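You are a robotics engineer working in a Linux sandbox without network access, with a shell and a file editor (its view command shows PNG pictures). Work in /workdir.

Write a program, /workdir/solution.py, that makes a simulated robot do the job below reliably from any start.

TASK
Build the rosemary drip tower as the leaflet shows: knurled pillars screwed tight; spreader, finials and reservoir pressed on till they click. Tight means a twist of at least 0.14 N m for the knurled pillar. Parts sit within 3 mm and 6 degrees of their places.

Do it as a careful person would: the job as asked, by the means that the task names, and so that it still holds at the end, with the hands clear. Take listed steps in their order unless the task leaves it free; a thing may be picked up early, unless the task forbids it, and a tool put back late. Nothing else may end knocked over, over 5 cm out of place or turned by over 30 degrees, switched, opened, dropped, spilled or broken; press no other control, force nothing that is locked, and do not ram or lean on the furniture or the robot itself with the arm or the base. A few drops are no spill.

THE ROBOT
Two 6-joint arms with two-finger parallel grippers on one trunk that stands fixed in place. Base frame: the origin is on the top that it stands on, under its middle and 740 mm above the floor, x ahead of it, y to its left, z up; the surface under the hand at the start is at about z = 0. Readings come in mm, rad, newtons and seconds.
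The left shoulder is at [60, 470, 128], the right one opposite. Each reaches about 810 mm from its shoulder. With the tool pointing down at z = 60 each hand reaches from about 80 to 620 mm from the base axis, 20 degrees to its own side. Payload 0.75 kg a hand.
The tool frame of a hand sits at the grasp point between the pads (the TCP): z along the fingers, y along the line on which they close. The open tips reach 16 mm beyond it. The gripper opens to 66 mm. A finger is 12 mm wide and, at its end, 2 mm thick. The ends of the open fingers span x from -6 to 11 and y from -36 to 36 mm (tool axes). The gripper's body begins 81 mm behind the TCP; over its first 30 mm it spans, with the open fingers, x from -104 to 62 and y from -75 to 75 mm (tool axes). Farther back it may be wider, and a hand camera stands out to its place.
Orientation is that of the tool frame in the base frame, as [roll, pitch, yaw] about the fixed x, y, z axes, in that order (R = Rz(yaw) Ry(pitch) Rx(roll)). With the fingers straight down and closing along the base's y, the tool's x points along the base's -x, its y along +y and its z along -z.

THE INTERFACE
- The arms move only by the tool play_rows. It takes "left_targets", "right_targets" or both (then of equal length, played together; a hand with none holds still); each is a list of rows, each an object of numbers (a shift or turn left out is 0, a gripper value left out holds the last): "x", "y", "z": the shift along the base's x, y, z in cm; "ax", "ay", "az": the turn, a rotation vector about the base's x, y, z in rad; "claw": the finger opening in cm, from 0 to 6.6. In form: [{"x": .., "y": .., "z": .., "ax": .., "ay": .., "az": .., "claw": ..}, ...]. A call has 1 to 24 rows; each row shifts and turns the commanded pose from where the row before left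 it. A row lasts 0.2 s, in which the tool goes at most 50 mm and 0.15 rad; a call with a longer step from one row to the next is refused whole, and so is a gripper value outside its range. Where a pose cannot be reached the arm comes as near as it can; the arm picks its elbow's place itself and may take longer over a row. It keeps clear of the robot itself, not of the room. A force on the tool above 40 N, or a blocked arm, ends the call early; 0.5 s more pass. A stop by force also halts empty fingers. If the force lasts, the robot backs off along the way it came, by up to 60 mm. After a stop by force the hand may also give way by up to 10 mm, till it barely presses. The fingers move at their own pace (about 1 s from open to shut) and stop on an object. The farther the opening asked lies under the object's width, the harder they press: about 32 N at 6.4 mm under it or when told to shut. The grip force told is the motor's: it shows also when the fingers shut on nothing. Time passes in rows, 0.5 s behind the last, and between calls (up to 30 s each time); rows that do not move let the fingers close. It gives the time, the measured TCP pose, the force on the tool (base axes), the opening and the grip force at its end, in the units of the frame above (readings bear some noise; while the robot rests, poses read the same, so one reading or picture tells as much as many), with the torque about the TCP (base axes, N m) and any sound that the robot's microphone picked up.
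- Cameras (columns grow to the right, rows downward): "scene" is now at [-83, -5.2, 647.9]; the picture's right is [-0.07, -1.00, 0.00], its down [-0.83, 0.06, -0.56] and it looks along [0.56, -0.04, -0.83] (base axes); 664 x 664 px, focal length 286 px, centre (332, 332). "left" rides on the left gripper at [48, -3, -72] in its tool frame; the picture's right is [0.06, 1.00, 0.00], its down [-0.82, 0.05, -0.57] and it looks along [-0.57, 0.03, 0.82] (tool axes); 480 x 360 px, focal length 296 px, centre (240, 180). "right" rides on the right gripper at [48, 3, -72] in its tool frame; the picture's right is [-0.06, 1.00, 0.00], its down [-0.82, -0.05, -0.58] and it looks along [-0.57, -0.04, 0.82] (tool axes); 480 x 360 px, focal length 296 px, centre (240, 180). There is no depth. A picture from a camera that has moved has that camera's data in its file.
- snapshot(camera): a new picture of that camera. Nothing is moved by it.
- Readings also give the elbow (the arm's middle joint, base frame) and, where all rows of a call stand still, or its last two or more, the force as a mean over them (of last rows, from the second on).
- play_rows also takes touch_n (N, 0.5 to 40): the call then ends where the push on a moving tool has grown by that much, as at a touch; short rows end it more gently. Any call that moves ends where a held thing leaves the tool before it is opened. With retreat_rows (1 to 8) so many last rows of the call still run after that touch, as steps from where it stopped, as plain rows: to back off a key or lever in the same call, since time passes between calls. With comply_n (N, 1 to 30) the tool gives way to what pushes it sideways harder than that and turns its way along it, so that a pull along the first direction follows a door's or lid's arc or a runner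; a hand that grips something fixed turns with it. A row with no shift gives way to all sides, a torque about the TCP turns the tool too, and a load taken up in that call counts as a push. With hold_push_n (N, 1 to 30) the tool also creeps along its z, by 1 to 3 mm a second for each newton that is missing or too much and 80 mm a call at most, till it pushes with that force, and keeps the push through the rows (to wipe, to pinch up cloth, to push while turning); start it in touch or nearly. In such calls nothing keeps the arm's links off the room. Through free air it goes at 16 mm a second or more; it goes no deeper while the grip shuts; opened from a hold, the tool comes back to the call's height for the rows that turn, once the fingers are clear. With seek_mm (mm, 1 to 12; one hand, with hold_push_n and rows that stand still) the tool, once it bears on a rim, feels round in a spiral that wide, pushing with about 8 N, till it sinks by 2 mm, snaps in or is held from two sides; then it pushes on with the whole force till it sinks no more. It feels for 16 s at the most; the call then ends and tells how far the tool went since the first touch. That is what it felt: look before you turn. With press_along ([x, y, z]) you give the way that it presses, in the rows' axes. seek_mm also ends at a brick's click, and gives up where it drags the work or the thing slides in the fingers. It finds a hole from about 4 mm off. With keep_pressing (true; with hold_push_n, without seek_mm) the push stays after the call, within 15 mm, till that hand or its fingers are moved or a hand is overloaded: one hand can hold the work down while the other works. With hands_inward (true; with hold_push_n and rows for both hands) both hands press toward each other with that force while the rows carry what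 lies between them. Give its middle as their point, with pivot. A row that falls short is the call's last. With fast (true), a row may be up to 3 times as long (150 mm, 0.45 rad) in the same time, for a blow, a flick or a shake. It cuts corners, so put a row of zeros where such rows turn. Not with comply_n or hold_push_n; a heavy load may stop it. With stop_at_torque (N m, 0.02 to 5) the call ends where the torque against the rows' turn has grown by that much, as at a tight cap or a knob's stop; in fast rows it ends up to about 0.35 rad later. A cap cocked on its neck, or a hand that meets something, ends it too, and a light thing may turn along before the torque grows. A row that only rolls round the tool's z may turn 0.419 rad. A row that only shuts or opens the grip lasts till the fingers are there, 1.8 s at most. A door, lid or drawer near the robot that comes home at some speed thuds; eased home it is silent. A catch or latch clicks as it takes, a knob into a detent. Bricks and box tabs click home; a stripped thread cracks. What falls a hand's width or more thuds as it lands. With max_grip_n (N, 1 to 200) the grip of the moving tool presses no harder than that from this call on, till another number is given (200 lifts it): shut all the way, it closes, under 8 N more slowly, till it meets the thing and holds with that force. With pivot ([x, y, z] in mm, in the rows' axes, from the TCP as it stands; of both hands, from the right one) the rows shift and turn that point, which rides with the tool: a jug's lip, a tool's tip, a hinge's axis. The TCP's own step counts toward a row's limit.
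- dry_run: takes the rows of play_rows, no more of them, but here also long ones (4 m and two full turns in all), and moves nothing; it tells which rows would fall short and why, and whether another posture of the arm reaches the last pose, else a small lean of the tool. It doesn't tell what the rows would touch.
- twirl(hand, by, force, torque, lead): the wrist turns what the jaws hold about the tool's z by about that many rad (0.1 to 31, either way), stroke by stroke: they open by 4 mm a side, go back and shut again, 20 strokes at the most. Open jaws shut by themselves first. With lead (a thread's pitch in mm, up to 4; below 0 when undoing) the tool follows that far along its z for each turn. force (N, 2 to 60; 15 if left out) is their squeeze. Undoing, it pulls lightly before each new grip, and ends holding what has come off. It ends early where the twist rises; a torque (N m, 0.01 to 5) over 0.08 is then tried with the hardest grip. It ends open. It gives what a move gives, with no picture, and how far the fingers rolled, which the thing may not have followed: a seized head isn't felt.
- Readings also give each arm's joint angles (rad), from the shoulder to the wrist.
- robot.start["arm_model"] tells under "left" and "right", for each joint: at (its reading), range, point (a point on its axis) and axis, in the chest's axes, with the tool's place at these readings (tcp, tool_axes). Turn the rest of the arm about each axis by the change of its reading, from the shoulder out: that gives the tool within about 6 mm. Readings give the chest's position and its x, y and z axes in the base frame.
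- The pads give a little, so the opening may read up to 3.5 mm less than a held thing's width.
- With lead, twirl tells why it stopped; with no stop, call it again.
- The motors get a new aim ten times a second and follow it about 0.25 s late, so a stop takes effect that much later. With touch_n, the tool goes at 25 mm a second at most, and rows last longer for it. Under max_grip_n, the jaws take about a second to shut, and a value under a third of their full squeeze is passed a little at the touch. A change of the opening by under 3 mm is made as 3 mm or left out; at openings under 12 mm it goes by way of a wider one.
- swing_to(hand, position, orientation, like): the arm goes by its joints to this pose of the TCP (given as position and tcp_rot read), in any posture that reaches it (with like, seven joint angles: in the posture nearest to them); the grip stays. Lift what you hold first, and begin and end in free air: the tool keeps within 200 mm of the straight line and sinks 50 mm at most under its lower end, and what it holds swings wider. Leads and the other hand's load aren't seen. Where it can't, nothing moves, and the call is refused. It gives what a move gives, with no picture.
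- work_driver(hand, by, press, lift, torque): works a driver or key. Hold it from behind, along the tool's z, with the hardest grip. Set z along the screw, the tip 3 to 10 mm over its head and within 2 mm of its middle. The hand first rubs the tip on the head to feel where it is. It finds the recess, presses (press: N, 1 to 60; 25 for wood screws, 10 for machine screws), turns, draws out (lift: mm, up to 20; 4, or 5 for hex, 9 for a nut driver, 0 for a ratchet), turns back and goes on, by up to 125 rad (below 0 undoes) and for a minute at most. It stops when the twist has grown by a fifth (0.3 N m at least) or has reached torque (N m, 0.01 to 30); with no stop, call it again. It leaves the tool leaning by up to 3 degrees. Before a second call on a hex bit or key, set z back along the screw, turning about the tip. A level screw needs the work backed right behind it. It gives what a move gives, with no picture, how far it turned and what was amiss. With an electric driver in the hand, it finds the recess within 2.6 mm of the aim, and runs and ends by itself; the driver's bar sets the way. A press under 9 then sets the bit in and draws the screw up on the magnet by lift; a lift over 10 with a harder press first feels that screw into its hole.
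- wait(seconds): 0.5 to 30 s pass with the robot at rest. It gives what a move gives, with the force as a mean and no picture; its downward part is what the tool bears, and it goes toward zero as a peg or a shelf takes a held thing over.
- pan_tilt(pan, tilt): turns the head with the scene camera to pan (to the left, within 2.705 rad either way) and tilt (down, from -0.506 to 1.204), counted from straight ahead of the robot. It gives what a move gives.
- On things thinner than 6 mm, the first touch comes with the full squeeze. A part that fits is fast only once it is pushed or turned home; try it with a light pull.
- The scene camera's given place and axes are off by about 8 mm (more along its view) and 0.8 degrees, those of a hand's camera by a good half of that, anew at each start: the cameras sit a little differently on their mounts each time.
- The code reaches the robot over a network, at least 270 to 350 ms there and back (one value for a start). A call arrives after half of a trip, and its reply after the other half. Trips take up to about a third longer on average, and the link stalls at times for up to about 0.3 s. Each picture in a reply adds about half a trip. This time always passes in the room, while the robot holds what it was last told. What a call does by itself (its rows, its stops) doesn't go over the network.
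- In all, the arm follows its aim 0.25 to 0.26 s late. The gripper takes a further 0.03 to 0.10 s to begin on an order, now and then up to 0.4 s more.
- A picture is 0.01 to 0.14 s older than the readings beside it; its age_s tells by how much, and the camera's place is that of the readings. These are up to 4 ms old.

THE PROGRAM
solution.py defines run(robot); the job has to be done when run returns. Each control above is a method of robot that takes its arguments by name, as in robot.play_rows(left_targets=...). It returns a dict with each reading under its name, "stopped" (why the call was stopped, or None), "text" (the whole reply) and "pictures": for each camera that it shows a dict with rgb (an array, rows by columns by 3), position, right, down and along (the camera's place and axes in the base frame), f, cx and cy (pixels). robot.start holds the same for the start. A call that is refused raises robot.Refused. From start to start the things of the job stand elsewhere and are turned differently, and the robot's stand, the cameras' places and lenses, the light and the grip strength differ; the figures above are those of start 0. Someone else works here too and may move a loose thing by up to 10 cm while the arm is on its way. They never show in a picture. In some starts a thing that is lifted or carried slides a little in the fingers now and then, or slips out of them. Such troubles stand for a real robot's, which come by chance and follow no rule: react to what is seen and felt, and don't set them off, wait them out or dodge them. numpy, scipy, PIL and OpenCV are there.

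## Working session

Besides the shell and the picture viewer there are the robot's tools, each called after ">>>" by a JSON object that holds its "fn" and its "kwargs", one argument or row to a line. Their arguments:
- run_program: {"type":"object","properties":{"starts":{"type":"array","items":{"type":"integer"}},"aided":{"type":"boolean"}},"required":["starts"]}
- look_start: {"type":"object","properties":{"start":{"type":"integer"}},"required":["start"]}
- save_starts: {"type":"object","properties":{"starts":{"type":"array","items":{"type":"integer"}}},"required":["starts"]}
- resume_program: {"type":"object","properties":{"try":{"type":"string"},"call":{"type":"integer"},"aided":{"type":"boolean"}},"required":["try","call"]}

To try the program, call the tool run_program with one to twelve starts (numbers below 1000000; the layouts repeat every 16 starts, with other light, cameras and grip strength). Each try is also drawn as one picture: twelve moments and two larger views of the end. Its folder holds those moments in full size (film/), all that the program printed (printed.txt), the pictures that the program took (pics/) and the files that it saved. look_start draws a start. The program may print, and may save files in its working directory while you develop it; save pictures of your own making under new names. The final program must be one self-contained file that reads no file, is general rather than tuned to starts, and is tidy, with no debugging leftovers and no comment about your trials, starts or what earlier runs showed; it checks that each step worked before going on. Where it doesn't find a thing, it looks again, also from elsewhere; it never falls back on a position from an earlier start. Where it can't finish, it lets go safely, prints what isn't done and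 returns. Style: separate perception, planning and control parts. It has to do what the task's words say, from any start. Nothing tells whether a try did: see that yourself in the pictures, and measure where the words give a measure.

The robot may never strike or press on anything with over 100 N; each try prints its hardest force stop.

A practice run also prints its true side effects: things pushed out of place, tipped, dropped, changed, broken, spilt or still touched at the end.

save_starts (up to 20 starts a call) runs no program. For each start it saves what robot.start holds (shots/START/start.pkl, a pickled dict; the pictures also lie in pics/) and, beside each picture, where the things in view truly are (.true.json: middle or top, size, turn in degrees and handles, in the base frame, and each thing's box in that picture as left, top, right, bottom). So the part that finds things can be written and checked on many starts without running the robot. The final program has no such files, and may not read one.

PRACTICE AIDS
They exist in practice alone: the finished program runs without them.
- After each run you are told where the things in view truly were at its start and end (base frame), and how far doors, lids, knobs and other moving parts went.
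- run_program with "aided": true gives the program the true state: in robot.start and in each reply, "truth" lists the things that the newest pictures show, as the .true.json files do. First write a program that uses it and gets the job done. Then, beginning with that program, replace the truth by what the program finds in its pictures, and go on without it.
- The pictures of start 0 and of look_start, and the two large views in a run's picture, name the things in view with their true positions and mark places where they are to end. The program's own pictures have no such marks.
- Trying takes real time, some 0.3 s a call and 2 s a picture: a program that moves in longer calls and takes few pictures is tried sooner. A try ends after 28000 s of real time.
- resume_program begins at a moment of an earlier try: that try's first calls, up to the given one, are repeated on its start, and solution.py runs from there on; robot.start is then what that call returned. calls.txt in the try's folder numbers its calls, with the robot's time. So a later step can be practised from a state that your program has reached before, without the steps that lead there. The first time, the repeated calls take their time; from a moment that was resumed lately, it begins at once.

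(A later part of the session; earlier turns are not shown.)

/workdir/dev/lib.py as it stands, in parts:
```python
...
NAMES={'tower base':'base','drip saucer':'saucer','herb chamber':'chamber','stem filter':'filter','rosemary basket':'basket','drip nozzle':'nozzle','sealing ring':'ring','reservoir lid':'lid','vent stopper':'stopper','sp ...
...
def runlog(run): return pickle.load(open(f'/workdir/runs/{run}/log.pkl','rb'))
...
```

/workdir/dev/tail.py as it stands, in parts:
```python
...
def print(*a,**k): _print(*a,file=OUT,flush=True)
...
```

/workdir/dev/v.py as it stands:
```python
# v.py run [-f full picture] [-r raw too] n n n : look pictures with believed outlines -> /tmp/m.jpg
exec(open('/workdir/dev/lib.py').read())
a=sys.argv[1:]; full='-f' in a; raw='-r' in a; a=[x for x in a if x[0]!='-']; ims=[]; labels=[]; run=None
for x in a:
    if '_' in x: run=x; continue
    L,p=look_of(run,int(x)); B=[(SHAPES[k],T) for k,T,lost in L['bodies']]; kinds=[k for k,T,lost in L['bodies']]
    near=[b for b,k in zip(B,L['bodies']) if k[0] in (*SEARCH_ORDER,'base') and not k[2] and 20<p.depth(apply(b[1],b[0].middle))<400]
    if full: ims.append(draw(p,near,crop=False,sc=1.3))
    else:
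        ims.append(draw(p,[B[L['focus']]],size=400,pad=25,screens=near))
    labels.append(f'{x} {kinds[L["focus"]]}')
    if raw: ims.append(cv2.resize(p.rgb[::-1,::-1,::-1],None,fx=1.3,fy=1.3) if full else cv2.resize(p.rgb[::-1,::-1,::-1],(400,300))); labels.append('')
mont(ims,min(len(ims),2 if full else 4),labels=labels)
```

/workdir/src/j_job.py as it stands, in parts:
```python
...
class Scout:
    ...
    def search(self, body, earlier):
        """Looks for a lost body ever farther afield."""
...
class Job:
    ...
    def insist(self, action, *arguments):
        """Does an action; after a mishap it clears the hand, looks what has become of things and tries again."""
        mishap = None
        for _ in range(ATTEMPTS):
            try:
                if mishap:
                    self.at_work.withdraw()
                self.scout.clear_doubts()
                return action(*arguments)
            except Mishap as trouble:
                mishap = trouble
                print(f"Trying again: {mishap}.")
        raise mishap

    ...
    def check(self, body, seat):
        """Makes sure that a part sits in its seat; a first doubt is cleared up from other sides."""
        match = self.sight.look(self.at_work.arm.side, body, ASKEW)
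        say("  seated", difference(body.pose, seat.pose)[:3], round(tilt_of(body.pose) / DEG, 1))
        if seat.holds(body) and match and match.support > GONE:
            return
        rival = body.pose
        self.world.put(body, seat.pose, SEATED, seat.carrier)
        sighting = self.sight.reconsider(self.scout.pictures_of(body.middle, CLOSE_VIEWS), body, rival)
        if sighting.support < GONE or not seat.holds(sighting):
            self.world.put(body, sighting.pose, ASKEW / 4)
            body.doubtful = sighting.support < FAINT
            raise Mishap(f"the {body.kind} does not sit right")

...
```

>>> {"fn": "run_program", "kwargs": {
  "starts": [1,3,4,7],
  "aided": true
}}

```text
start 1: the program ran to its end; ended at 2744 s after 1820 calls; force stops 0; side effects: none; picture: runs/022_start1/film.png
truly, at the start (base frame, mm): tower base middle [291.0, -17.0, 17.0], turned -93.0 degrees; drip saucer middle [172.0, -233.0, 7.0], turned -66.0 degrees; beaker middle [298.0, -223.0, 26.0], turned 76.0 degrees; plain pillar middle [471.0, 191.0, 58.0], turned -88.0 degrees; plain pillar middle [396.0, 188.0, 58.0], turned -88.0 degrees; dark shelf middle [404.0, -10.0, 16.0], turned -90.0 degrees; pale shelf middle [480.0, -10.0, 16.0], turned -90.0 degrees; herb chamber middle [381.0, -225.0, 31.0], turned -108.0 degrees; stem filter middle [200.0, -423.0, 35.0], turned -10.0 degrees; rosemary basket middle [81.0, 263.0, 19.0], turned -16.0 degrees; drip nozzle middle [466.0, -229.0, 46.0], turned -87.0 degrees; sealing ring middle [412.0, 150.0, 9.0], turned -178.0 degrees; reservoir lid middle [415.0, -429.0, 8.0], turned 26.0 degrees; vent stopper middle [469.0, -289.0, 41.0], turned -87.0 degrees; knurled pillar middle [465.0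, 331.0, 63.0], turned -88.0 degrees; finial middle [123.0, -4.0, 11.0], turned 76.0 degrees
truly, at the end (base frame, mm): tower base middle [323.0, -7.0, 17.0], turned -111.0 degrees; drip saucer middle [323.0, -8.0, 27.0], turned -54.0 degrees; beaker middle [322.0, -9.0, 51.0], turned 71.0 degrees; plain pillar middle [471.0, 192.0, 58.0], turned -87.0 degrees; plain pillar middle [402.0, 249.0, 17.0], turned 160.0 degrees; dark shelf middle [323.0, -6.0, 112.0], turned -112.0 degrees; pale shelf middle [506.0, -17.0, 16.0], turned -90.0 degrees; herb chamber middle [281.0, 478.0, 27.0], turned -21.0 degrees; stem filter middle [288.0, 504.0, 39.0], turned -165.0 degrees; rosemary basket middle [286.0, 499.0, 37.0], turned -17.0 degrees; drip nozzle middle [466.0, -229.0, 46.0], turned -87.0 degrees; sealing ring middle [411.0, 150.0, 9.0], turned -178.0 degrees; reservoir lid middle [415.0, -429.0, 8.0], turned 26.0 degrees; vent stopper middle [469.0, -289.0, 41.0], turned -87.0 degrees; knurled pillar middle [298.0, -71.0, 75.0], turned -165.0 degrees; finial middle [123.0, -4.0, 11.0], turned 76.0 degrees
cpu 132 calls 1820 Giving up: no basket can be found. Not fitted: basket, spreader, plain pillar, pale shelf, finial, nozzle, ring, reservoir, lid, stopper.

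start 3: the program ran to its end; ended at 2246 s after 1598 calls; force stops 3, the hardest at 46 N; side effects: none; picture: runs/022_start3/film.png
truly, at the start (base frame, mm): tower base middle [224.0, -36.0, 17.0], turned -89.0 degrees; drip saucer middle [127.0, -221.0, 7.0], turned 85.0 degrees; beaker middle [246.0, -512.0, 26.0], turned -5.0 degrees; plain pillar middle [370.0, 105.0, 58.0], turned -90.0 degrees; plain pillar middle [295.0, 105.0, 58.0], turned -90.0 degrees; dark shelf middle [350.0, -77.0, 16.0], turned -86.0 degrees; pale shelf middle [426.0, -72.0, 16.0], turned -86.0 degrees; herb chamber middle [225.0, -227.0, 31.0], turned 80.0 degrees; stem filter middle [41.0, -178.0, 35.0], turned -50.0 degrees; rosemary basket middle [68.0, 163.0, 19.0], turned -176.0 degrees; drip nozzle middle [336.0, -307.0, 46.0], turned -77.0 degrees; sealing ring middle [345.0, 312.0, 4.0], turned -65.0 degrees; reservoir lid middle [468.0, -356.0, 8.0], turned -50.0 degrees; vent stopper middle [350.0, -365.0, 41.0], turned -77.0 degrees; knurled pillar middle [370.0, 245.0, 63.0], turned -90.0 degrees; finial middle [216.0, 161.0, 19.0], turned 179.0 degrees
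truly, at the end (base frame, mm): tower base middle [223.0, -36.0, 17.0], turned -89.0 degrees; drip saucer middle [223.0, -35.0, 27.0], turned 115.0 degrees; beaker middle [222.0, -34.0, 51.0], turned 85.0 degrees; plain pillar middle [370.0, 106.0, 58.0], turned -90.0 degrees; plain pillar middle [295.0, 105.0, 58.0], turned -90.0 degrees; dark shelf middle [224.0, -35.0, 112.0], turned -89.0 degrees; pale shelf middle [426.0, -72.0, 16.0], turned -86.0 degrees; herb chamber middle [108.0, 209.0, 26.0], turned 168.0 degrees; stem filter middle [100.0, 170.0, 26.0], turned -17.0 degrees; rosemary basket middle [102.0, 178.0, 26.0], turned 168.0 degrees; drip nozzle middle [336.0, -307.0, 46.0], turned -77.0 degrees; sealing ring middle [345.0, 312.0, 4.0], turned -65.0 degrees; reservoir lid middle [468.0, -356.0, 8.0], turned -50.0 degrees; vent stopper middle [350.0, -365.0, 41.0], turned -77.0 degrees; knurled pillar middle [225.0, -104.0, 75.0], turned -150.0 degrees; finial middle [216.0, 161.0, 19.0], turned 179.0 degrees
cpu 84 calls 1598 Giving up: no basket can be found. Not fitted: basket, spreader, plain pillar, pale shelf, finial, nozzle, ring, reservoir, lid, stopper.

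start 4: the program ran to its end; ended at 2309 s after 1798 calls; force stops 4, the hardest at 40 N; side effects: none; picture: runs/022_start4/film.png
truly, at the start (base frame, mm): tower base middle [269.0, 11.0, 17.0], turned -98.0 degrees; drip saucer middle [227.0, -187.0, 7.0], turned 77.0 degrees; beaker middle [281.0, -371.0, 26.0], turned 177.0 degrees; plain pillar middle [420.0, 205.0, 58.0], turned -90.0 degrees; plain pillar middle [345.0, 205.0, 58.0], turned -90.0 degrees; dark shelf middle [393.0, 46.0, 16.0], turned -86.0 degrees; pale shelf middle [469.0, 51.0, 16.0], turned -86.0 degrees; herb chamber middle [349.0, -202.0, 31.0], turned -3.0 degrees; stem filter middle [536.0, -349.0, 35.0], turned 63.0 degrees; rosemary basket middle [506.0, 381.0, 19.0], turned 144.0 degrees; drip nozzle middle [434.0, -189.0, 46.0], turned -96.0 degrees; sealing ring middle [473.0, 191.0, 4.0], turned -34.0 degrees; reservoir lid middle [561.0, -252.0, 8.0], turned 31.0 degrees; vent stopper middle [428.0, -248.0, 41.0], turned -96.0 degrees; knurled pillar middle [420.0, 345.0, 63.0], turned -90.0 degrees; finial middle [174.0, 158.0, 11.0], turned 76.0 degrees
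truly, at the end (base frame, mm): tower base middle [269.0, 12.0, 17.0], turned -98.0 degrees; drip saucer middle [269.0, 13.0, 27.0], turned 77.0 degrees; beaker middle [269.0, 14.0, 51.0], turned -139.0 degrees; plain pillar middle [278.0, 80.0, 166.0], turned -105.0 degrees; plain pillar middle [259.0, -55.0, 166.0], turned -120.0 degrees; dark shelf middle [269.0, 13.0, 112.0], turned -98.0 degrees; pale shelf middle [268.0, 13.0, 202.0], turned -98.0 degrees; herb chamber middle [269.0, 14.0, 115.0], turned 32.0 degrees; rosemary basket middle [270.0, 14.0, 139.0], turned 124.0 degrees; drip nozzle middle [267.0, 14.0, 212.0], turned 5.0 degrees; reservoir lid middle [267.0, 15.0, 280.0], turned 75.0 degrees; vent stopper middle [267.0, 15.0, 288.0], turned -52.0 degrees; knurled pillar middle [259.0, -55.0, 75.0], turned -151.0 degrees; finial middle [278.0, 80.0, 217.0], turned 90.0 degrees; knurled pillar middle [278.0, 79.0, 75.0], turned -120.0 degrees; finial middle [259.0, -55.0, 217.0], turned -107.0 degrees
cpu 65 calls 1798 The tower is built.

start 7: the program ran to its end; ended at 2304 s after 1608 calls; force stops 0; side effects: none; picture: runs/022_start7/film.png
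truly, at the start (base frame, mm): tower base middle [189.0, 57.0, 17.0], turned 83.0 degrees; drip saucer middle [152.0, -115.0, 7.0], turned 81.0 degrees; beaker middle [70.0, -170.0, 26.0], turned 89.0 degrees; plain pillar middle [370.0, 205.0, 58.0], turned -90.0 degrees; plain pillar middle [295.0, 205.0, 58.0], turned -90.0 degrees; dark shelf middle [327.0, 66.0, 16.0], turned -98.0 degrees; pale shelf middle [402.0, 57.0, 16.0], turned -98.0 degrees; herb chamber middle [292.0, -228.0, 31.0], turned 100.0 degrees; stem filter middle [493.0, -280.0, 35.0], turned -154.0 degrees; rosemary basket middle [230.0, 317.0, 27.0], turned -68.0 degrees; drip nozzle middle [405.0, -198.0, 46.0], turned -94.0 degrees; sealing ring middle [461.0, 288.0, 4.0], turned 0.0 degrees; reservoir lid middle [102.0, -300.0, 8.0], turned 139.0 degrees; vent stopper middle [401.0, -258.0, 41.0], turned -94.0 degrees; knurled pillar middle [370.0, 345.0, 63.0], turned -90.0 degrees; finial middle [239.0, 396.0, 9.0], turned -4.0 degrees
truly, at the end (base frame, mm): tower base middle [190.0, 57.0, 17.0], turned 83.0 degrees; drip saucer middle [190.0, 58.0, 27.0], turned 95.0 degrees; beaker middle [189.0, 57.0, 51.0], turned 73.0 degrees; plain pillar middle [198.0, 124.0, 166.0], turned -120.0 degrees; plain pillar middle [181.0, -11.0, 166.0], turned -120.0 degrees; dark shelf middle [189.0, 57.0, 112.0], turned -97.0 degrees; pale shelf middle [190.0, 57.0, 202.0], turned -97.0 degrees; herb chamber middle [189.0, 57.0, 115.0], turned 145.0 degrees; rosemary basket middle [189.0, 57.0, 139.0], turned -112.0 degrees; drip nozzle middle [190.0, 56.0, 212.0], turned -62.0 degrees; reservoir lid middle [190.0, 55.0, 280.0], turned 20.0 degrees; vent stopper middle [189.0, 56.0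, 288.0], turned -91.0 degrees; knurled pillar middle [198.0, 124.0, 75.0], turned -150.0 degrees; finial middle [198.0, 124.0, 217.0], turned -90.0 degrees; knurled pillar middle [181.0, -11.0, 75.0], turned -127.0 degrees; finial middle [181.0, -11.0, 217.0], turned 75.0 degrees
cpu 57 calls 1608 The tower is built.
```

```bash
cd /workdir; cat > dev/sum.py <<'E'
# sum.py RUN... : one line per step
import sys,re
for run in sys.argv[1:]:
    print('##',run); txt=open(f'/workdir/runs/{run}/out.txt').read(); parts=txt.split('== ')
    pre=[l.strip()[:70] for l in parts[0].splitlines() if l.strip()]
    if pre: print('  pre:',' | '.join(re.sub(r'\[.*?\]','',l) for l in pre)[:400])
    out=[]
    for p in parts[1:]:
        L=p.splitlines(); name=L[0].split(' call')[0]; call=L[0].split('call ')[1].split()[0]
        taps=sum(l.startswith('    tap') for l in L); ev=[l.replace('Trying again: ','')[:60] for l in L if l.startswith(('Trying','Giving','The ','While'))]
        extra=[]
        if any('reconsider' in l for l in L): extra.append('R')
        pr=[l.split()[1] for l in L if l.startswith('   press ')]
        if pr: extra.append('p'+pr[-1])
        st=[l for l in L if l.startswith('  stroke')]
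        if st: extra.append('s%.0f/%d'%(sum(float(l.split()[1]) for l in st),len(st)))
        hs=[re.search(r"'heard', '(.*?)'",l).group(1) for l in L if "'heard'" in l]; extra+=[h for h in hs if h!='snap']
        out.append(f"{name[:4]}@{call} t{taps} {' '.join(extra)}".strip()+(f" {ev}" if ev else ''))
    print('  '+'; '.join(out))
E
python3 dev/sum.py 022_start{1,3,4,7}; for s in 1 3; do sed -n '/== basket/,$p' runs/022_start$s/out.txt | cut -c1-260 | head -24; done
```

```text
## 022_start1
  pre: inspect knurled pillar   0 0.67  | inspect ring   20 0.85 [420.7 14
  sauc@73 t1 ['the saucer is not where it should be.']; beak@141 t1; knur@187 t1 s19/5; knur@297 t1 s19/5 ['stopped in row 4 (left hand): the held thing left the tool; ']; dark@438 t2; cham@519 t1; filt@581 t1; bask@677 t32 thud ['the basket does not go in.', 'the basket does not go in.', 'The basket is nowhere to be seen.', 'no basket can be found.', 'The basket is nowhere to be seen.', 'no basket can be found.', 'The basket is nowhere to be seen.', 'no basket can be found.', 'The basket is nowhere to be seen.', 'no basket can be found.', 'The basket is nowhere to be seen.', 'no basket can be found.', 'The basket is nowhere to be seen.', 'no basket can be found.', 'Giving up: no basket can be found. Not fitted: basket, sprea']
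## 022_start3
  pre: inspect stopper   0 0.75 [
  sauc@66 t1; beak@100 t1; knur@139 t1 s19/5; knur@245 t1 s19/5; dark@352 t1; cham@419 t1; filt@481 t3; bask@603 t32 ['the basket does not go in.', 'the basket does not go in.', 'stopped in row 5 (left hand): the force on the tool passed i', 'stopped in row 4 (left hand): the force on the tool passed i', 'stopped in row 1 (left hand): the force on the tool passed i', 'The basket is nowhere to be seen.', 'no basket can be found.', 'The basket is nowhere to be seen.', 'no basket can be found.', 'The basket is nowhere to be seen.', 'no basket can be found.', 'Giving up: no basket can be found. Not fitted: basket, sprea']
## 022_start4
  pre: inspect filter   0 0.65 [ 
  sauc@66 t1; beak@104 t1; knur@142 t2 s20/5; knur@272 t1 s19/5; dark@375 t1 ['stopped in row 6 (left hand): the held thing left the tool; ']; cham@464 t1; filt@518 t1; bask@562 t21 ['the basket is not where it should be.', 'the basket does not go in.']; spre@1059 t1 p12; plai@1122 t2; plai@1169 t1; pale@1224 t1; fini@1267 t1 p12; fini@1335 t1 p15; nozz@1393 t1 ["something is in the hand's way."]; ring@1483 t1; rese@1510 t1 p12; lid @1564 t1; stop@1599 t1 p33 ['stopped in row 2 (left hand): the force on the tool passed i', 'stopped in row 4 (left hand): the force on the tool passed i', 'stopped in row 4 (left hand): the force on the tool passed i', 'stopped in row 4 (left hand): the force on the tool passed i', 'The tower is built.']
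## 022_start7
  pre: A view is left out: there is no room for the camera. | A view is left out: there is no room for the camera. | inspect finial   90 0.79 [235.7 
  sauc@63 t1; beak@93 t1; knur@133 t1 s19/5; knur@223 t1 s19/5; dark@327 t1; cham@367 t1; filt@433 t1; bask@495 t1; spre@565 t1 p9; plai@618 t17 ['the plain pillar does not go in.']; plai@948 t1; pale@1007 t1; fini@1038 t1 p9; fini@1094 t1 p15 ["row 4 (row 4: the arm would meet the robot's body; short by ", "row 4 (row 4: the arm would meet the robot's body; short by "]; nozz@1185 t1; ring@1234 t3 R ['the ring is not where it should be.', 'the ring is not where it should be.', 'the ring does not sit right.']; rese@1439 t1 p18; lid @1496 t1; stop@1538 t1 p27 ['The tower is built.']
== basket 0 call 677 cpu 53
basket left 12 cost 5.8 True
    look 681 0.69/0.96 err [ 1.7  3.1 -0.3] tilt 0/0 z 0.0 pla69 rin76
    look 683 0.71/1.00 err [ 1.8  3.1 -0.3] tilt 0/0 z 0.0 pla77 pla84 rin78
  width 41.3 42.8 [ 1.3  0.7 -1.5] 9.6
    look 689 0.74/0.86 err [1.6 2.  1.5] tilt 1/2 z 30.0 pla76 pla87
  place cost 6.1 [-1.1  0.6  0.9  0.1  1.5 -0. ]
    look 691 0.70/0.86 err [0.1 1.4 1.4] tilt 1/2 z 196.0 dar75 pal96 cha92 fil44 knu61
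    look 694 0.74/0.85 err [0.1 0.9 0.4] tilt 0/0 z 169.0 dar84 cha75 pal96 fil31
      lower -0.5,0.4,45.6 -0.3,0.6,43.8 -0.4,0.2,43.8 -0.4,0.4,43.9 -0.3,-0.2,42.5 0.4,-0.5,41.8 0.3,-0.3,41.9 0.2,-0.1,41.6 -0.3,-0.2,41.5 -0.6,1.3,40.5 -0.0,-0.1,39.4 0.3,-0.2,39.2 -0.1,-0.1,39.0 -0.4,0.4,39.1 -0.1,-0.2,38.9
    tap [0. 0.] [-0.  -0.1 39.4]
    look 719 0.74/0.85 err [0.9 1.2 0.3] tilt 0/0 z 162.0 dar80 cha76 pal95 fil38
      lower 0.1,-0.0,42.6 -0.1,-0.5,38.7 -0.0,-0.4,38.6 1.0,-1.5,38.6 0.5,-1.0,38.6 0.2,-0.7,38.5
    tap [0.2 0.2] [ 0.2 -0.3 38.7]
    look 728 0.73/0.85 err [1.4 0.7 0.1] tilt 0/1 z 163.0 dar81 cha74 pal95 fil39
      lower 0.1,0.2,39.1 0.4,0.3,38.0 0.5,-0.4,38.0 0.7,-0.7,38.0 0.3,-0.9,38.3 0.1,-0.6,38.2
    tap [-0.2  1. ] [ 0.1  1.3 38. ]
    look 739 0.76/0.85 err [0.8 0.4 0.1] tilt 1/2 z 160.0 dar78 cha76 pal95 fil34
      lower 0.9,0.4,39.4 1.0,-0.6,37.7 1.1,-0.7,37.6 1.3,-1.3,37.6 0.6,-0.1,37.9 0.1,0.3,37.9
    tap [-1.2 -0.2] [-0.2 -0.8 37.7]
    look 750 0.75/0.85 err [ 1.4  1.  -0.4] tilt 0/0 z 160.0 dar82 bas73 cha78 pal95 fil35
      lower 1.1,-0.1,37.8 1.1,-0.1,37.8 1.5,-0.6,37.6 1.4,-0.6,37.7 0.9,0.4,37.7
    tap [-1.5  0.2] [-0.4  0.1 37.8]
    look 757 0.74/0.85 err [ 0.5  0.5 -0. ] tilt 0/0 z 163.0 dar85 cha75 pal93 fil39
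== basket 0 call 603 cpu 28
basket left 12 cost 4.7 True
    look 607 0.75/0.96 err [-0.6  0.2 -0.4] tilt 0/0 z 0.0 bas74 knu68 bea60 sau73
    look 609 0.72/1.00 err [-0.7  0.4 -0.4] tilt 0/0 z 0.0 bas70 knu81 bea66 sau63
  width 42.2 42.8 [-2.4 -0.1 -0.3] 9.8
    look 618 0.68/0.85 err [-1.   0.1 -0.7] tilt 0/1 z 32.0 bas82
  place cost 5.0 [-1.2  0.5  1.1 -0.1  1.3  0. ]
    look 620 0.76/0.86 err [ 0.3 -0.1  0.2] tilt 0/0 z 196.0 dar36 bas73 pal92 cha81 fil53
    look 623 0.76/0.86 err [ 0.1 -0.1  0.2] tilt 0/0 z 174.0 dar31 bas57 cha71 pal96 fil43
      lower -0.6,0.0,47.8 -0.3,0.3,44.1 -0.5,0.3,41.7 -0.4,-0.1,37.2 -0.5,-0.3,33.3 -0.6,-0.1,31.4 -0.5,-0.4,31.3 -0.7,0.1,31.4 -0.7,0.1,31.3 -0.7,0.3,31.3
    tap [0. 0.] [-0.6 -0.1 31.4]
    look 640 0.76/0.86 err [ 0.8 -0.2  0.2] tilt 0/0 z 158.0 bas84 cha80 pal96 fil26
      lower 0.1,-1.0,34.6 -0.2,-0.2,32.5 0.3,-1.0,31.2 0.2,-1.2,31.3 0.6,-2.0,30.9 0.0,-0.8,28.0 0.4,-2.6,27.6 0.1,-1.7,27.6 -0.2,-0.4,27.3 -0.2,-0.0,27.5 0.0,-1.4,25.7 -0.1,-0.8,25.7 -0.3,-0.5,26.0 0.1,-1.4,24.6 -0.0,-0.4,24.5 -0.0,-0.3,24.5 0.1,-1.2,24.4 -0.
    tap [0.5 0. ] [ 0.6 -1.4 24.6]
    look 670 0.72/0.84 err [0.3 0.5 0.1] tilt 1/1 z 146.0 dar55 bas80 cha83 pal98
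      lower -0.2,0.2,26.8 -0.2,-0.0,25.6 0.1,-0.9,25.7 -0.2,0.0,25.4 -0.2,0.0,25.2 -0.3,0.4,24.9 -0.0,-0.4,25.1 0.3,-1.5,25.3 -0.3,0.5,23.5 0.1,-0.5,23.5 0.3,-1.0,23.4 -0.0,-0.2,23.3 -0.1,0.2,23.2
    tap [0.5 0.2] [ 0.2  0.8 23.5]
    look 692 0.77/0.85 err [ 0.3 -1.4  0.2] tilt 1/2 z 145.0 dar51 bas84 cha88 pal98
      lower 0.9,-1.6,24.1 -0.2,0.4,24.2 0.5,-1.2,23.5 0.4,-1.1,23.5 0.3,-0.6,23.4 0.6,-0.7,23.5 0.5,-2.0,23.5 0.6,-2.4,23.4 0.4,-1.2,23.2
    tap [1. 0.] [ 1.3 -0.6 23.4]
    look 712 0.76/0.85 err [-0.1 -1.3 -0.1] tilt 0/2 z 148.0 dar75 bas78 cha83 pal96
      lower 0.2,-1.5,26.7 -0.3,-2.1,26.4 -0.1,-1.2,25.3 -0.1,-1.1,25.3 -0.0,-1.5,24.9 -0.2,-1.1,23.9 -0.2,-1.0,24.0 0.1,-1.6,23.7 0.6,-2.7,23.4 0.6,-2.6,23.4
    tap [-0.2  0. ] [-0.5 -1.1 23.9]
    look 728 0.77/0.85 err [-0.6 -0.1  0. ] tilt 0/0 z 149.0 bas77 cha83 pal96
```

```bash
cd /workdir && cat > dev/tr.py <<'E'
# tr.py RUN a b name... : truth of things at snapshots
exec(open('/workdir/dev/lib.py').read())
LOG,_=runlog(sys.argv[1]); a,b=map(int,sys.argv[2:4]); last=None
for n,name,kw,o in LOG:
    if o.get('truth') and a<=n<=b:
        s=' '.join('%s(%d,%d,%d)%d'%(NAMES.get(t['name'],t['name'])[:4],*t['centre'],t['tilt']) for t in o['truth'] if any(k in t['name'] for k in sys.argv[4:]))
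        if s!=last: print(n,s)
        last=s
E
python3 dev/tr.py 022_start1 690 860 chamber filter basket; python3 dev/tr.py 022_start3 620 800 chamber filter basket; sed -n '/== basket/,/== spreader/p' runs/022_start7/out.txt | cut -c1-420 | grep "lower\|width\|basket"; sed -n '/== basket/,/== spreader/p' runs/022_start4/out.txt | grep "tap\|width\|basket" | cut -c1-80| tr '\n' ' ' | tr -s ' '; python3 dev/v.py -f 022_start1 694 728 022_start3 640 712
```

```text
691 cham(291,-20,115)0 filt(291,-21,132)0 bask(292,-22,215)2
694 cham(291,-20,115)0 filt(291,-21,132)0 bask(291,-20,188)0
719 cham(291,-20,115)0 filt(291,-20,137)0 bask(291,-20,181)0
728 cham(291,-20,115)0 filt(292,-21,137)1 bask(291,-20,182)1
739 cham(291,-20,115)0 filt(291,-19,135)0 bask(291,-19,179)2
750 cham(292,-20,115)0 filt(291,-20,135)1 bask(290,-20,179)0
757 cham(292,-20,115)0 filt(291,-20,137)1 bask(290,-19,181)0
776 cham(292,-20,115)0 filt(292,-20,136)0 bask(292,-20,179)4
792 cham(292,-20,115)0 filt(291,-20,139)2 bask(289,-19,182)0
803 cham(292,-20,115)0 filt(292,-19,135)0 bask(292,-18,178)1
816 cham(291,-20,115)0 filt(291,-21,136)0 bask(291,-21,179)1
827 cham(291,-20,115)0 filt(291,-21,135)1 bask(290,-20,177)0
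841 cham(290,-20,115)0 filt(289,-20,137)1 bask(288,-20,179)1
852 cham(292,-19,115)0 filt(293,-19,136)1 bask(292,-18,178)1
620 cham(221,-36,115)0 filt(221,-36,132)0 bask(223,-35,214)0
623 cham(221,-36,115)0 filt(221,-36,132)0 bask(222,-35,192)0
640 cham(221,-36,115)0 filt(221,-35,139)1 bask(220,-34,176)0
670 cham(222,-36,115)0 filt(222,-35,133)0 bask(221,-35,165)1
692 cham(221,-34,115)0 filt(221,-33,134)0 bask(221,-33,164)2
712 cham(223,-35,115)0 filt(223,-35,137)1 bask(222,-35,167)2
728 cham(223,-36,115)0 filt(223,-37,138)1 bask(222,-36,167)0
752 cham(224,-36,115)0 filt(223,-37,140)1 bask(223,-36,170)1
772 cham(223,-35,117)0 filt(223,-35,135)1 bask(222,-35,164)1
791 cham(226,-36,121)0 filt(225,-36,138)1 bask(225,-35,167)1
== basket 0 call 495 cpu 26
basket left 0 cost 4.8 True
  width 41.8 42.8 [ 0.2  0.5 -1.5] 10.9
      lower 1.7,-0.6,47.8 1.1,-0.9,46.3 0.4,-1.1,45.5 0.4,-0.4,43.2 0.5,-0.5,41.4 0.4,-0.5,40.1 0.5,-0.7,39.1 0.5,-0.6,38.9 0.5,-0.8,36.0 0.7,-0.4,35.4 -0.2,-0.7,33.4 -0.2,0.0,30.5 0.2,-0.5,28.1 0.4,-0.9,26.8 0.4,-0.8,24.9 0.4,-1.0,24.3 0.3,-0.9,23.0 0.7,-0.7,22.0 0.8,-0.5,21.8 0.9,-0.3,18.6 0.7,-0.7,17.9 0.6,-0.0,16.3 0.7,-0.2,16.0 0.5,-0.5,14.6 -0.2,-1.0,13.9 0.2,-1.1,11.5 0.7,-0.4,11.0 0.6,-0.8,9.6 0.7,-1.3,8.3 0.
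== basket 0 call 562 cpu 32 basket left 12 cost 4.6 True Trying again: the basket is not where it should be. inspect basket [513.5 379.2 18.5] inspect basket [511.2 315.4 17.9] [511.5 315.7 18.2] 0 0.63 [511.3 315.7 1 basket left 12 cost 4.6 True width 41.7 42.8 [-0.3 0.6 0.1] 9.7 tap [0. 0.] [-0. -1.1 36.5] tap [0. 0.5] [-0.3 0. 39.3] tap [0.5 0.8] [-0.1 1.2 35.8] tap [1. 0.5] [ 0.6 0.9 37.5] tap [1. 0.] [ 1.3 -1.6 37.2] tap [1.2 0.5] [ 0.7 0.9 21.6] tap [1.8 0.2] [ 1. 0.2 24.7] tap [2.2 0.5] [ 1.5 -0.1 25.2] tap [2.2 1.2] [ 1.7 0.7 23.1] tap [2.8 1.5] [ 2.4 1.1 25.1] tap [2.5 2.2] [ 2.6 1.8 25.6] tap [3.5 0.5] [ 2.5 -0.7 28.1] tap [1.2 2.2] [ 1.3 2. 28.1] tap [3.8 1.2] [ 4.6 -0. 28.3] tap [3.5 2. ] [ 4.1 2.4 25.5] tap [3. 1.8] [ 3. 2.6 25.7] Trying again: the basket does not go in. inspect basket [100. 119. 18.] [100.1 118.7 18.1] 0 0.67 [100.1 118.8 18.4 basket left 12 cost 4.7 True width 42.1 42.8 [ 0.1 -0.3 0.1] 9.6 tap [0. 0.] [-1.4 0.8 48.1] tap [0.2 0. ] [-0.5 0.9 46.5] tap [ 0.2 -0.5] [ 0.2 -0.9 46.7] tap [0.8 0.2] [ 1.2 1.1 25.4] tap [ 0.5 -0.2] [-0.1 1. -0.3] 
```

View /tmp/m.jpg

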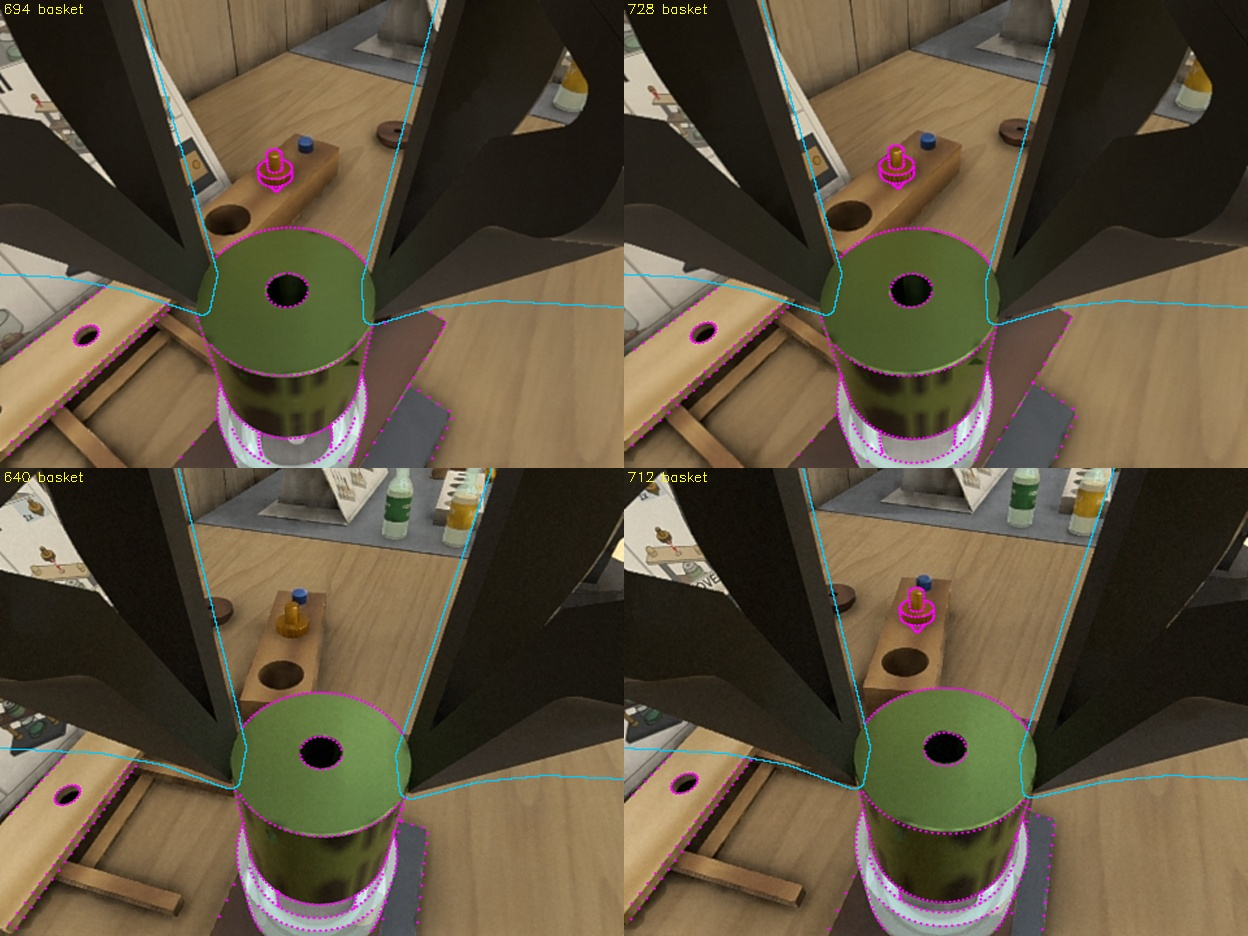

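```bash
cd /workdir; sed -n '/== plain pillar 0/,/== plain pillar 1/p' runs/022_start7/out.txt | cut -c1-200 | head -16;  sed -n '/== plain pillar 0/,/== plain pillar 1/p' runs/022_start7/out.txt | grep tap | tr '\n' ' ' | tr -s ' '; echo; sed -n '/== ring/,/== reservoir/p' runs/022_start7/out.txt | cut -c1-230; sed -n '/== nozzle/,/Trying/p' runs/022_start4/out.txt | cut -c1-200;  sed -n '/== stopper/,$p' runs/022_start4/out.txt | grep -v '!' | cut -c1-200 | head -42
```

```text
== plain pillar 0 call 618 cpu 30
plain pillar left 12 cost 0.0 True
    look 621 0.71/1.00 err [-0.7  1.3  0.1] tilt 0/0 z 8.0 bas65 pal87 pla87 rin84
    look 623 0.70/1.00 err [-0.9  1.3  0.1] tilt 0/0 z 8.0 bas63 pal86 pla89 rin85
  width 16.4 17.8 [-0.7 -0.1 -0.5] 27.0
    look 629 0.37/0.75 err [-0.1  1.1 14.9] tilt 0/0 z 25.0 bas66 pal81 pla89 rin84
  place cost 0.0 [-1.3  0.3  1.3  0.   1.3  0.1]
    look 631 0.40/0.75 err [ 0.1  0.7 14.6] tilt 1/0 z 143.0 pal84 knu17 res85
    look 634 0.38/0.75 err [ 0.2  1.1 14.5] tilt 0/0 z 122.0 res84
      lower -0.7,-0.2,14.7 -0.6,-0.4,14.6 -0.5,-0.5,14.6 -0.5,-0.6,14.6 -0.6,-0.2,14.6
    tap [0. 0.] [-0.7 -0.2 14.7]
    look 644 0.35/0.75 err [ 0.1  1.1 14.9] tilt 0/0 z 120.0 res82
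      lower -1.6,0.1,18.7 -1.0,0.2,17.5 -1.0,0.1,16.3 -1.0,0.1,16.3 -1.0,0.1,15.1 -1.0,0.2,15.0 -0.8,-0.4,14.5 -0.8,-0.4,14.5 -0.8,-0.6,14.5 -0.8,-0.6,14.5 -0.8,-0.6,14.5
    tap [0.5 0.2] [-0.3 -0.1 14.5]
    look 657 0.37/0.75 err [ 0.   0.3 15. ] tilt 0/0 z 122.0 res82
      lower -0.8,0.2,14.5 -0.8,-0.1,14.5 -0.5,-1.1,14.5 -0.5,-1.1,14.5 -0.5,-1.1,14.5
 tap [0. 0.] [-0.7 -0.2 14.7] tap [0.5 0.2] [-0.3 -0.1 14.5] tap [0.8 0.2] [-0. 0.4 14.5] tap [ 1.2 -0.2] [ 0.5 -1.7 14.4] tap [1.2 0.5] [ 0.3 -0.4 14.7] tap [1.2 1. ] [ 0.7 0.8 14.1] tap [-1.2 1.5] [-0.8 1.5 14.5] tap [ 2. -0.2] [ 1.6 -2.4 14.3] tap [2. 0.] [ 1.5 -0.6 14.4] tap [-2. -0.8] [-0.7 -2.1 14.2] tap [-2.2 0. ] [-1.5 -0.6 14.3] tap [1.8 1.5] [ 0. 1.4 14.2] tap [2. 1.] [ 1.3 -0.2 14.1] tap [-2.2 0.8] [-1.4 0.9 14.2] tap [2. 1.5] [ 0.3 1.1 14.1] tap [2.2 1.5] [ 1.7 1.4 14. ] tap [0. 0.] [-0.2 -1.5 0.3] 
== ring 0 call 1234 cpu 47
ring left 12 cost 11.1 True
    look 1238 0.01/1.00 err [-84.  -25.7  -0.2] tilt 0/0 z 0.0 
Trying again: the ring is not where it should be.
   inspect ring [458.4 291.4   3.8]
A view is left out: there is no room for the camera.
   inspect ring [542.9 318.6   3.1] [542.  318.8   3.2] 0 0.87 [541.7 318.9   4.1] 0 0.86
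ring left 33 cost 12.5 True
    look 1261 0.76/1.00 err [-0.6  1.8 -0. ] tilt 0/0 z 0.0 
    look 1263 0.74/1.00 err [-0.5  1.7 -0. ] tilt 0/0 z 0.0 
  width 29.8 31.9 [ 1.1 -0.8 -0.2] 4.0
    look 1269 0.81/0.78 err [ 1.8 -1.1 -2.2] tilt 2/0 z 36.0 
  place cost 4.1 [-1.3 -0.1  1.8 -0.   1.   0.2]
    look 1271 0.83/0.78 err [ 2.  -4.9 -2.6] tilt 0/2 z 265.0 pal67 noz73 fin85
    look 1274 0.81/0.78 err [ 1.5 -4.9 -2.8] tilt 0/3 z 243.0 pal63 noz66
      lower -0.3,0.2,22.3 -0.3,0.5,21.3 -0.5,0.2,20.8 -0.3,0.8,19.5 0.6,0.2,17.8 0.5,0.2,16.5 0.5,-0.4,16.0 0.5,0.7,15.1 -0.6,-0.1,14.6 0.8,0.6,14.2 0.7,0.2,13.6 0.1,0.9,12.0 -0.3,0.4,11.5 -0.5,0.4,10.8 0.3,0.1,10.8 -0.1,0.3,10.2 
    tap [0. 0.] [-0.5  1.   9.5]
    look 1302 0.26/0.81 err [ 1.3 -4.1 -3.1] tilt 0/51 z 216.0 pal60 noz64
Trying again: the ring is not where it should be.
      lower 0.7,-1.0,14.9 1.0,-0.6,14.5 0.1,1.1,11.4 0.3,-1.3,12.5 1.0,0.3,9.8 -0.1,0.5,9.3 1.2,-0.7,9.6 1.0,0.2,8.3 0.5,-0.2,8.6 0.5,-0.3,8.4 0.2,-0.6,8.1 0.0,-0.4,7.7
   inspect ring [320.  -40.4  10.7] [320.6 -46.    2.8] 0 0.87 [320.5 -46.3   3.6] 0 0.87
ring left 24 cost 11.5 True
    look 1333 0.77/1.00 err [ 0.7  0.5 -0.1] tilt 0/0 z 0.0 res84 sto63
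    look 1335 0.74/1.00 err [ 0.8  0.5 -0.2] tilt 0/0 z 0.0 res83 sto49
  width 28.6 31.9 [0.5 0.6 0.7] 3.5
    look 1347 0.83/0.79 err [ 1.4 -2.5 -3.1] tilt 2/1 z 32.0 res84
  place cost 3.2 [-1.3 -0.   1.6  0.1  1.2 -0.2]
    look 1349 0.82/0.78 err [ 2.5 -2.8 -3.1] tilt 0/3 z 264.0 pal66 noz67
    look 1352 0.82/0.79 err [ 2.5 -3.6 -3.7] tilt 0/3 z 245.0 pal68 dar93 noz67
      lower 0.4,-0.6,17.4 0.5,-1.0,15.7 1.1,-1.3,15.3 -0.5,-0.4,12.5 0.4,-1.3,11.0 -0.1,-1.1,10.6 0.0,-1.3,9.7 0.5,-1.4,9.5 0.2,-1.1,8.8 0.2,-0.8,8.1 0.4,-1.3,7.8 0.4,-1.2,7.6 0.1,-1.1,7.3 0.3,-1.0,7.2 0.6,-0.9,7.0 -0.3,-0.3,5.5 0
    tap [0. 0.] [ 0.  -0.5 -1.8]
    look 1387 0.23/0.84 err [  0.7  -1.2 -12.5] tilt 0/27 z 220.0 pal58 dar84 noz56
  seated [-0.  0.  0.] 0.1
  reconsider 0.16 [ 0.1 -0.6  0.5] 0 0.84 [-0.6 -0.  12.1] 17 0.84 [-0.6  0.1 12. ] 15
Trying again: the ring does not sit right.
ring left 12 cost 5.3 True
    look 1401 0.81/1.00 err [ 0.2 -0.  -0.3] tilt 23/27 z 220.0 pal61 noz68
    look 1403 0.80/1.00 err [ 0.2 -0.  -0.1] tilt 25/27 z 220.0 pal67 noz59
  width 31.6 31.9 [ 0.2 -0.1 -0.6] 3.0
    look 1410 0.72/0.82 err [ 0.5 -1.   0. ] tilt 27/26 z 252.0 pal68 noz72 fin87
  place cost 4.4 [-1.3  0.1  1.4  0.   1.4 -0.1]
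    look 1412 0.76/0.82 err [ 0.8 -0.7 -1.2] tilt 0/2 z 264.0 pal66 dar87 noz61
    look 1415 0.78/0.82 err [ 1.2 -1.6 -1.3] tilt 0/2 z 244.0 pal65 dar90 noz62
      lower 0.2,0.4,20.3 0.3,0.2,20.2 0.5,0.7,17.7 0.3,0.2,16.8 0.1,-0.2,14.8 0.2,-0.3,13.9 -0.0,-0.2,12.4 0.2,-0.1,10.8 -0.1,-0.3,8.9 -0.1,-0.2,8.8 0.1,-0.3,6.5 -0.0,-0.1,4.9 -0.0,-0.1,4.1 0.0,-0.5,2.1 0.0,-0.3,1.6 0.3,-0.1,0.7 0
    tap [0. 0.] [ 0.  -0.6 -1.7]
    look 1439 0.74/0.86 err [-0.1 -0.6  0.2] tilt 0/0 z 216.0 pal62 dar84 bas73 noz60 cha80
  seated [-0.   0.4 -0.2] 0.0
== reservoir 0 call 1439 cpu 53
== nozzle 0 call 1393 cpu 55
nozzle right 24 cost 2.4 True
    look 1397 0.68/1.00 err [-0.6 -0.5 -0.3] tilt 0/0 z 22.0 lid73
    look 1399 0.66/1.00 err [-0.6 -0.5 -0.3] tilt 0/0 z 22.0 sto76 lid69
  width 13.7 14.6 [1.  1.  0.2] 32.9
    look 1405 0.72/0.74 err [-2.  -1.6  1.3] tilt 3/1 z 52.0 lid70
  place cost 0.9 [ 1.2  0.3  1.3 -0.1  1.1  0.1]
    look 1407 0.73/0.74 err [ 0.4 -0.8  0.8] tilt 0/3 z 231.0 pal77
    look 1410 0.74/0.74 err [ 0.1 -0.1  0.9] tilt 0/3 z 204.0 pal59 spr13
Trying again: something is in the hand's way.
== stopper 0 call 1599 cpu 63
stopper right 24 cost 10.0 True
    look 1602 0.80/0.82 err [-0.3 -3.3 -0.1] tilt 0/0 z 28.0 
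    look 1604 0.71/0.81 err [-0.3 -3.3 -0.1] tilt 0/0 z 28.0 
  width 16.0 17.8 [ 1.6 -0.2  1.3] 33.4
    look 1611 0.66/0.71 err [-0.5 -3.5 -0. ] tilt 1/0 z 62.0 
  place cost 3.4 [ 1.2  0.4  0.8 -0.1  1.5  0.1]
    look 1613 0.61/0.71 err [ 2.  -0.6  0.4] tilt 0/1 z 314.0 lid85
    look 1616 0.61/0.71 err [ 1.5 -0.6  0.3] tilt 0/1 z 294.0 res29 lid82
      lower 0.3,0.9,4.8 0.0,0.1,3.5 0.1,0.1,3.4 -0.3,-0.4,3.3 0.1,-0.4,3.3 0.4,-0.3,-0.7
    tap [0. 0.] [ 0.4 -0.3 -0.7]
    look 1633 0.73/0.86 err [ 1.6 -0.8  0.7] tilt 0/1 z 281.0 res39 lid81
  seated [0.1 0.3 0.1] 0.1
  press with left 24
    look 1636 0.80/0.85 err [ 1.7 -0.8  0.8] tilt 0/1 z 281.0 lid77 fin47
      lower -0.5,-0.3,12.3 0.0,-0.3,8.2 -0.2,0.8,7.0 -0.2,0.8,7.0 -0.2,0.4,6.9 -1.0,0.5,6.6 -1.2,0.9,6.4 -0.8,0.9,6.4 -0.2,0.4,6.7 -0.5,0.5,6.4 -0.9,0.7,6.4
   press 6 [-1.2  1.9 -3. ] [0.6, 0.9, 6.8] 6.6
   press 9 [-1.7  2.  -2.8] [-2.8, 5.7, 8.2] 6.6
   press 12 [-2.3  2.2 -3. ] [-5.2, 11.4, 7.1] 6.6
   press 15 [-1.5  1.5 -3.3] [-5.8, 14.0, 8.4] 6.6
   press 18 [-2.   0.6 -4.4] [-6.8, 15.6, 8.9] 6.6
   press 21 [-1.9 -0.3 -5.5] [-5.7, 12.0, 15.8] 6.6
   press 24 [-1.1 -0.8 -5.7] [-5.4, 12.7, 19.8] 6.6
Trying again: stopped in row 2 (left hand): the force on the tool passed its limit at 40 N (the readings are from after the stop); the commanded pose is now the measured one.
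  press with left 24
    look 1672 0.20/0.84 err [ 1.7 -0.8  5.7] tilt 0/0 z 275.0 lid72 fin53
      lower 0.1,-1.1,10.5 -0.0,-0.8,6.5 0.1,-0.6,3.0 0.4,-0.7,1.3 0.3,-0.5,1.2 -0.2,-0.0,1.1 0.3,-0.7,1.1 -0.2,-0.6,1.0
   press 6 [-1.8  1.4 -5.4] [-4.7, 8.3, 1.7] 5.5
   press 9 [-1.8  0.6 -5.4] [-4.0, 7.1, 7.2] 5.5
   press 12 [-1.7  0.6 -5.4] [-4.0, 12.2, 8.2] 5.5
   press 15 [-2.2  0.8 -5.5] [-6.7, 13.7, 9.4] 5.5
   press 18 [-1.6  0.7 -5.5] [-7.6, 15.5, 11.8] 5.5
   press 21 [-1.1  0.4 -5.4] [-8.5, 17.1, 11.8] 5.5
   press 24 [-1.1  0.8 -5.4] [-9.7, 19.8, 13.3] 5.5
   press 27 [-2.   1.6 -5.6] [-10.7, 20.5, 15.0] 5.5
   press 30 [-1.   1.  -5.8] [-6.8, 13.0, 27.8] 5.5
   press 33 [-1.6  1.5 -5.7] [-10.8, 21.6, 23.5] 5.5
Trying again: stopped in row 4 (left hand): the force on the tool passed its limit at 40 N (the readings are from after the stop); the commanded pose is now the measured one.
  press with left 24
    look 1702 0.19/0.85 err [ 1.7 -0.8  5.7] tilt 0/0 z 275.0 lid72 fin51
      lower 0.2,-0.1,15.7 -0.9,-0.3,12.5 1.1,-1.5,10.9 0.5,-2.5,5.9 0.6,-3.1,1.3 0.4,-2.9,1.3 0.5,-2.6,1.3 -0.1,-2.4,1.3 -0.6,-2.0,1.1
   press 6 [-1.1 -0.1 -5.2] [-5.0, 11.8, 3.4] 5.1
```

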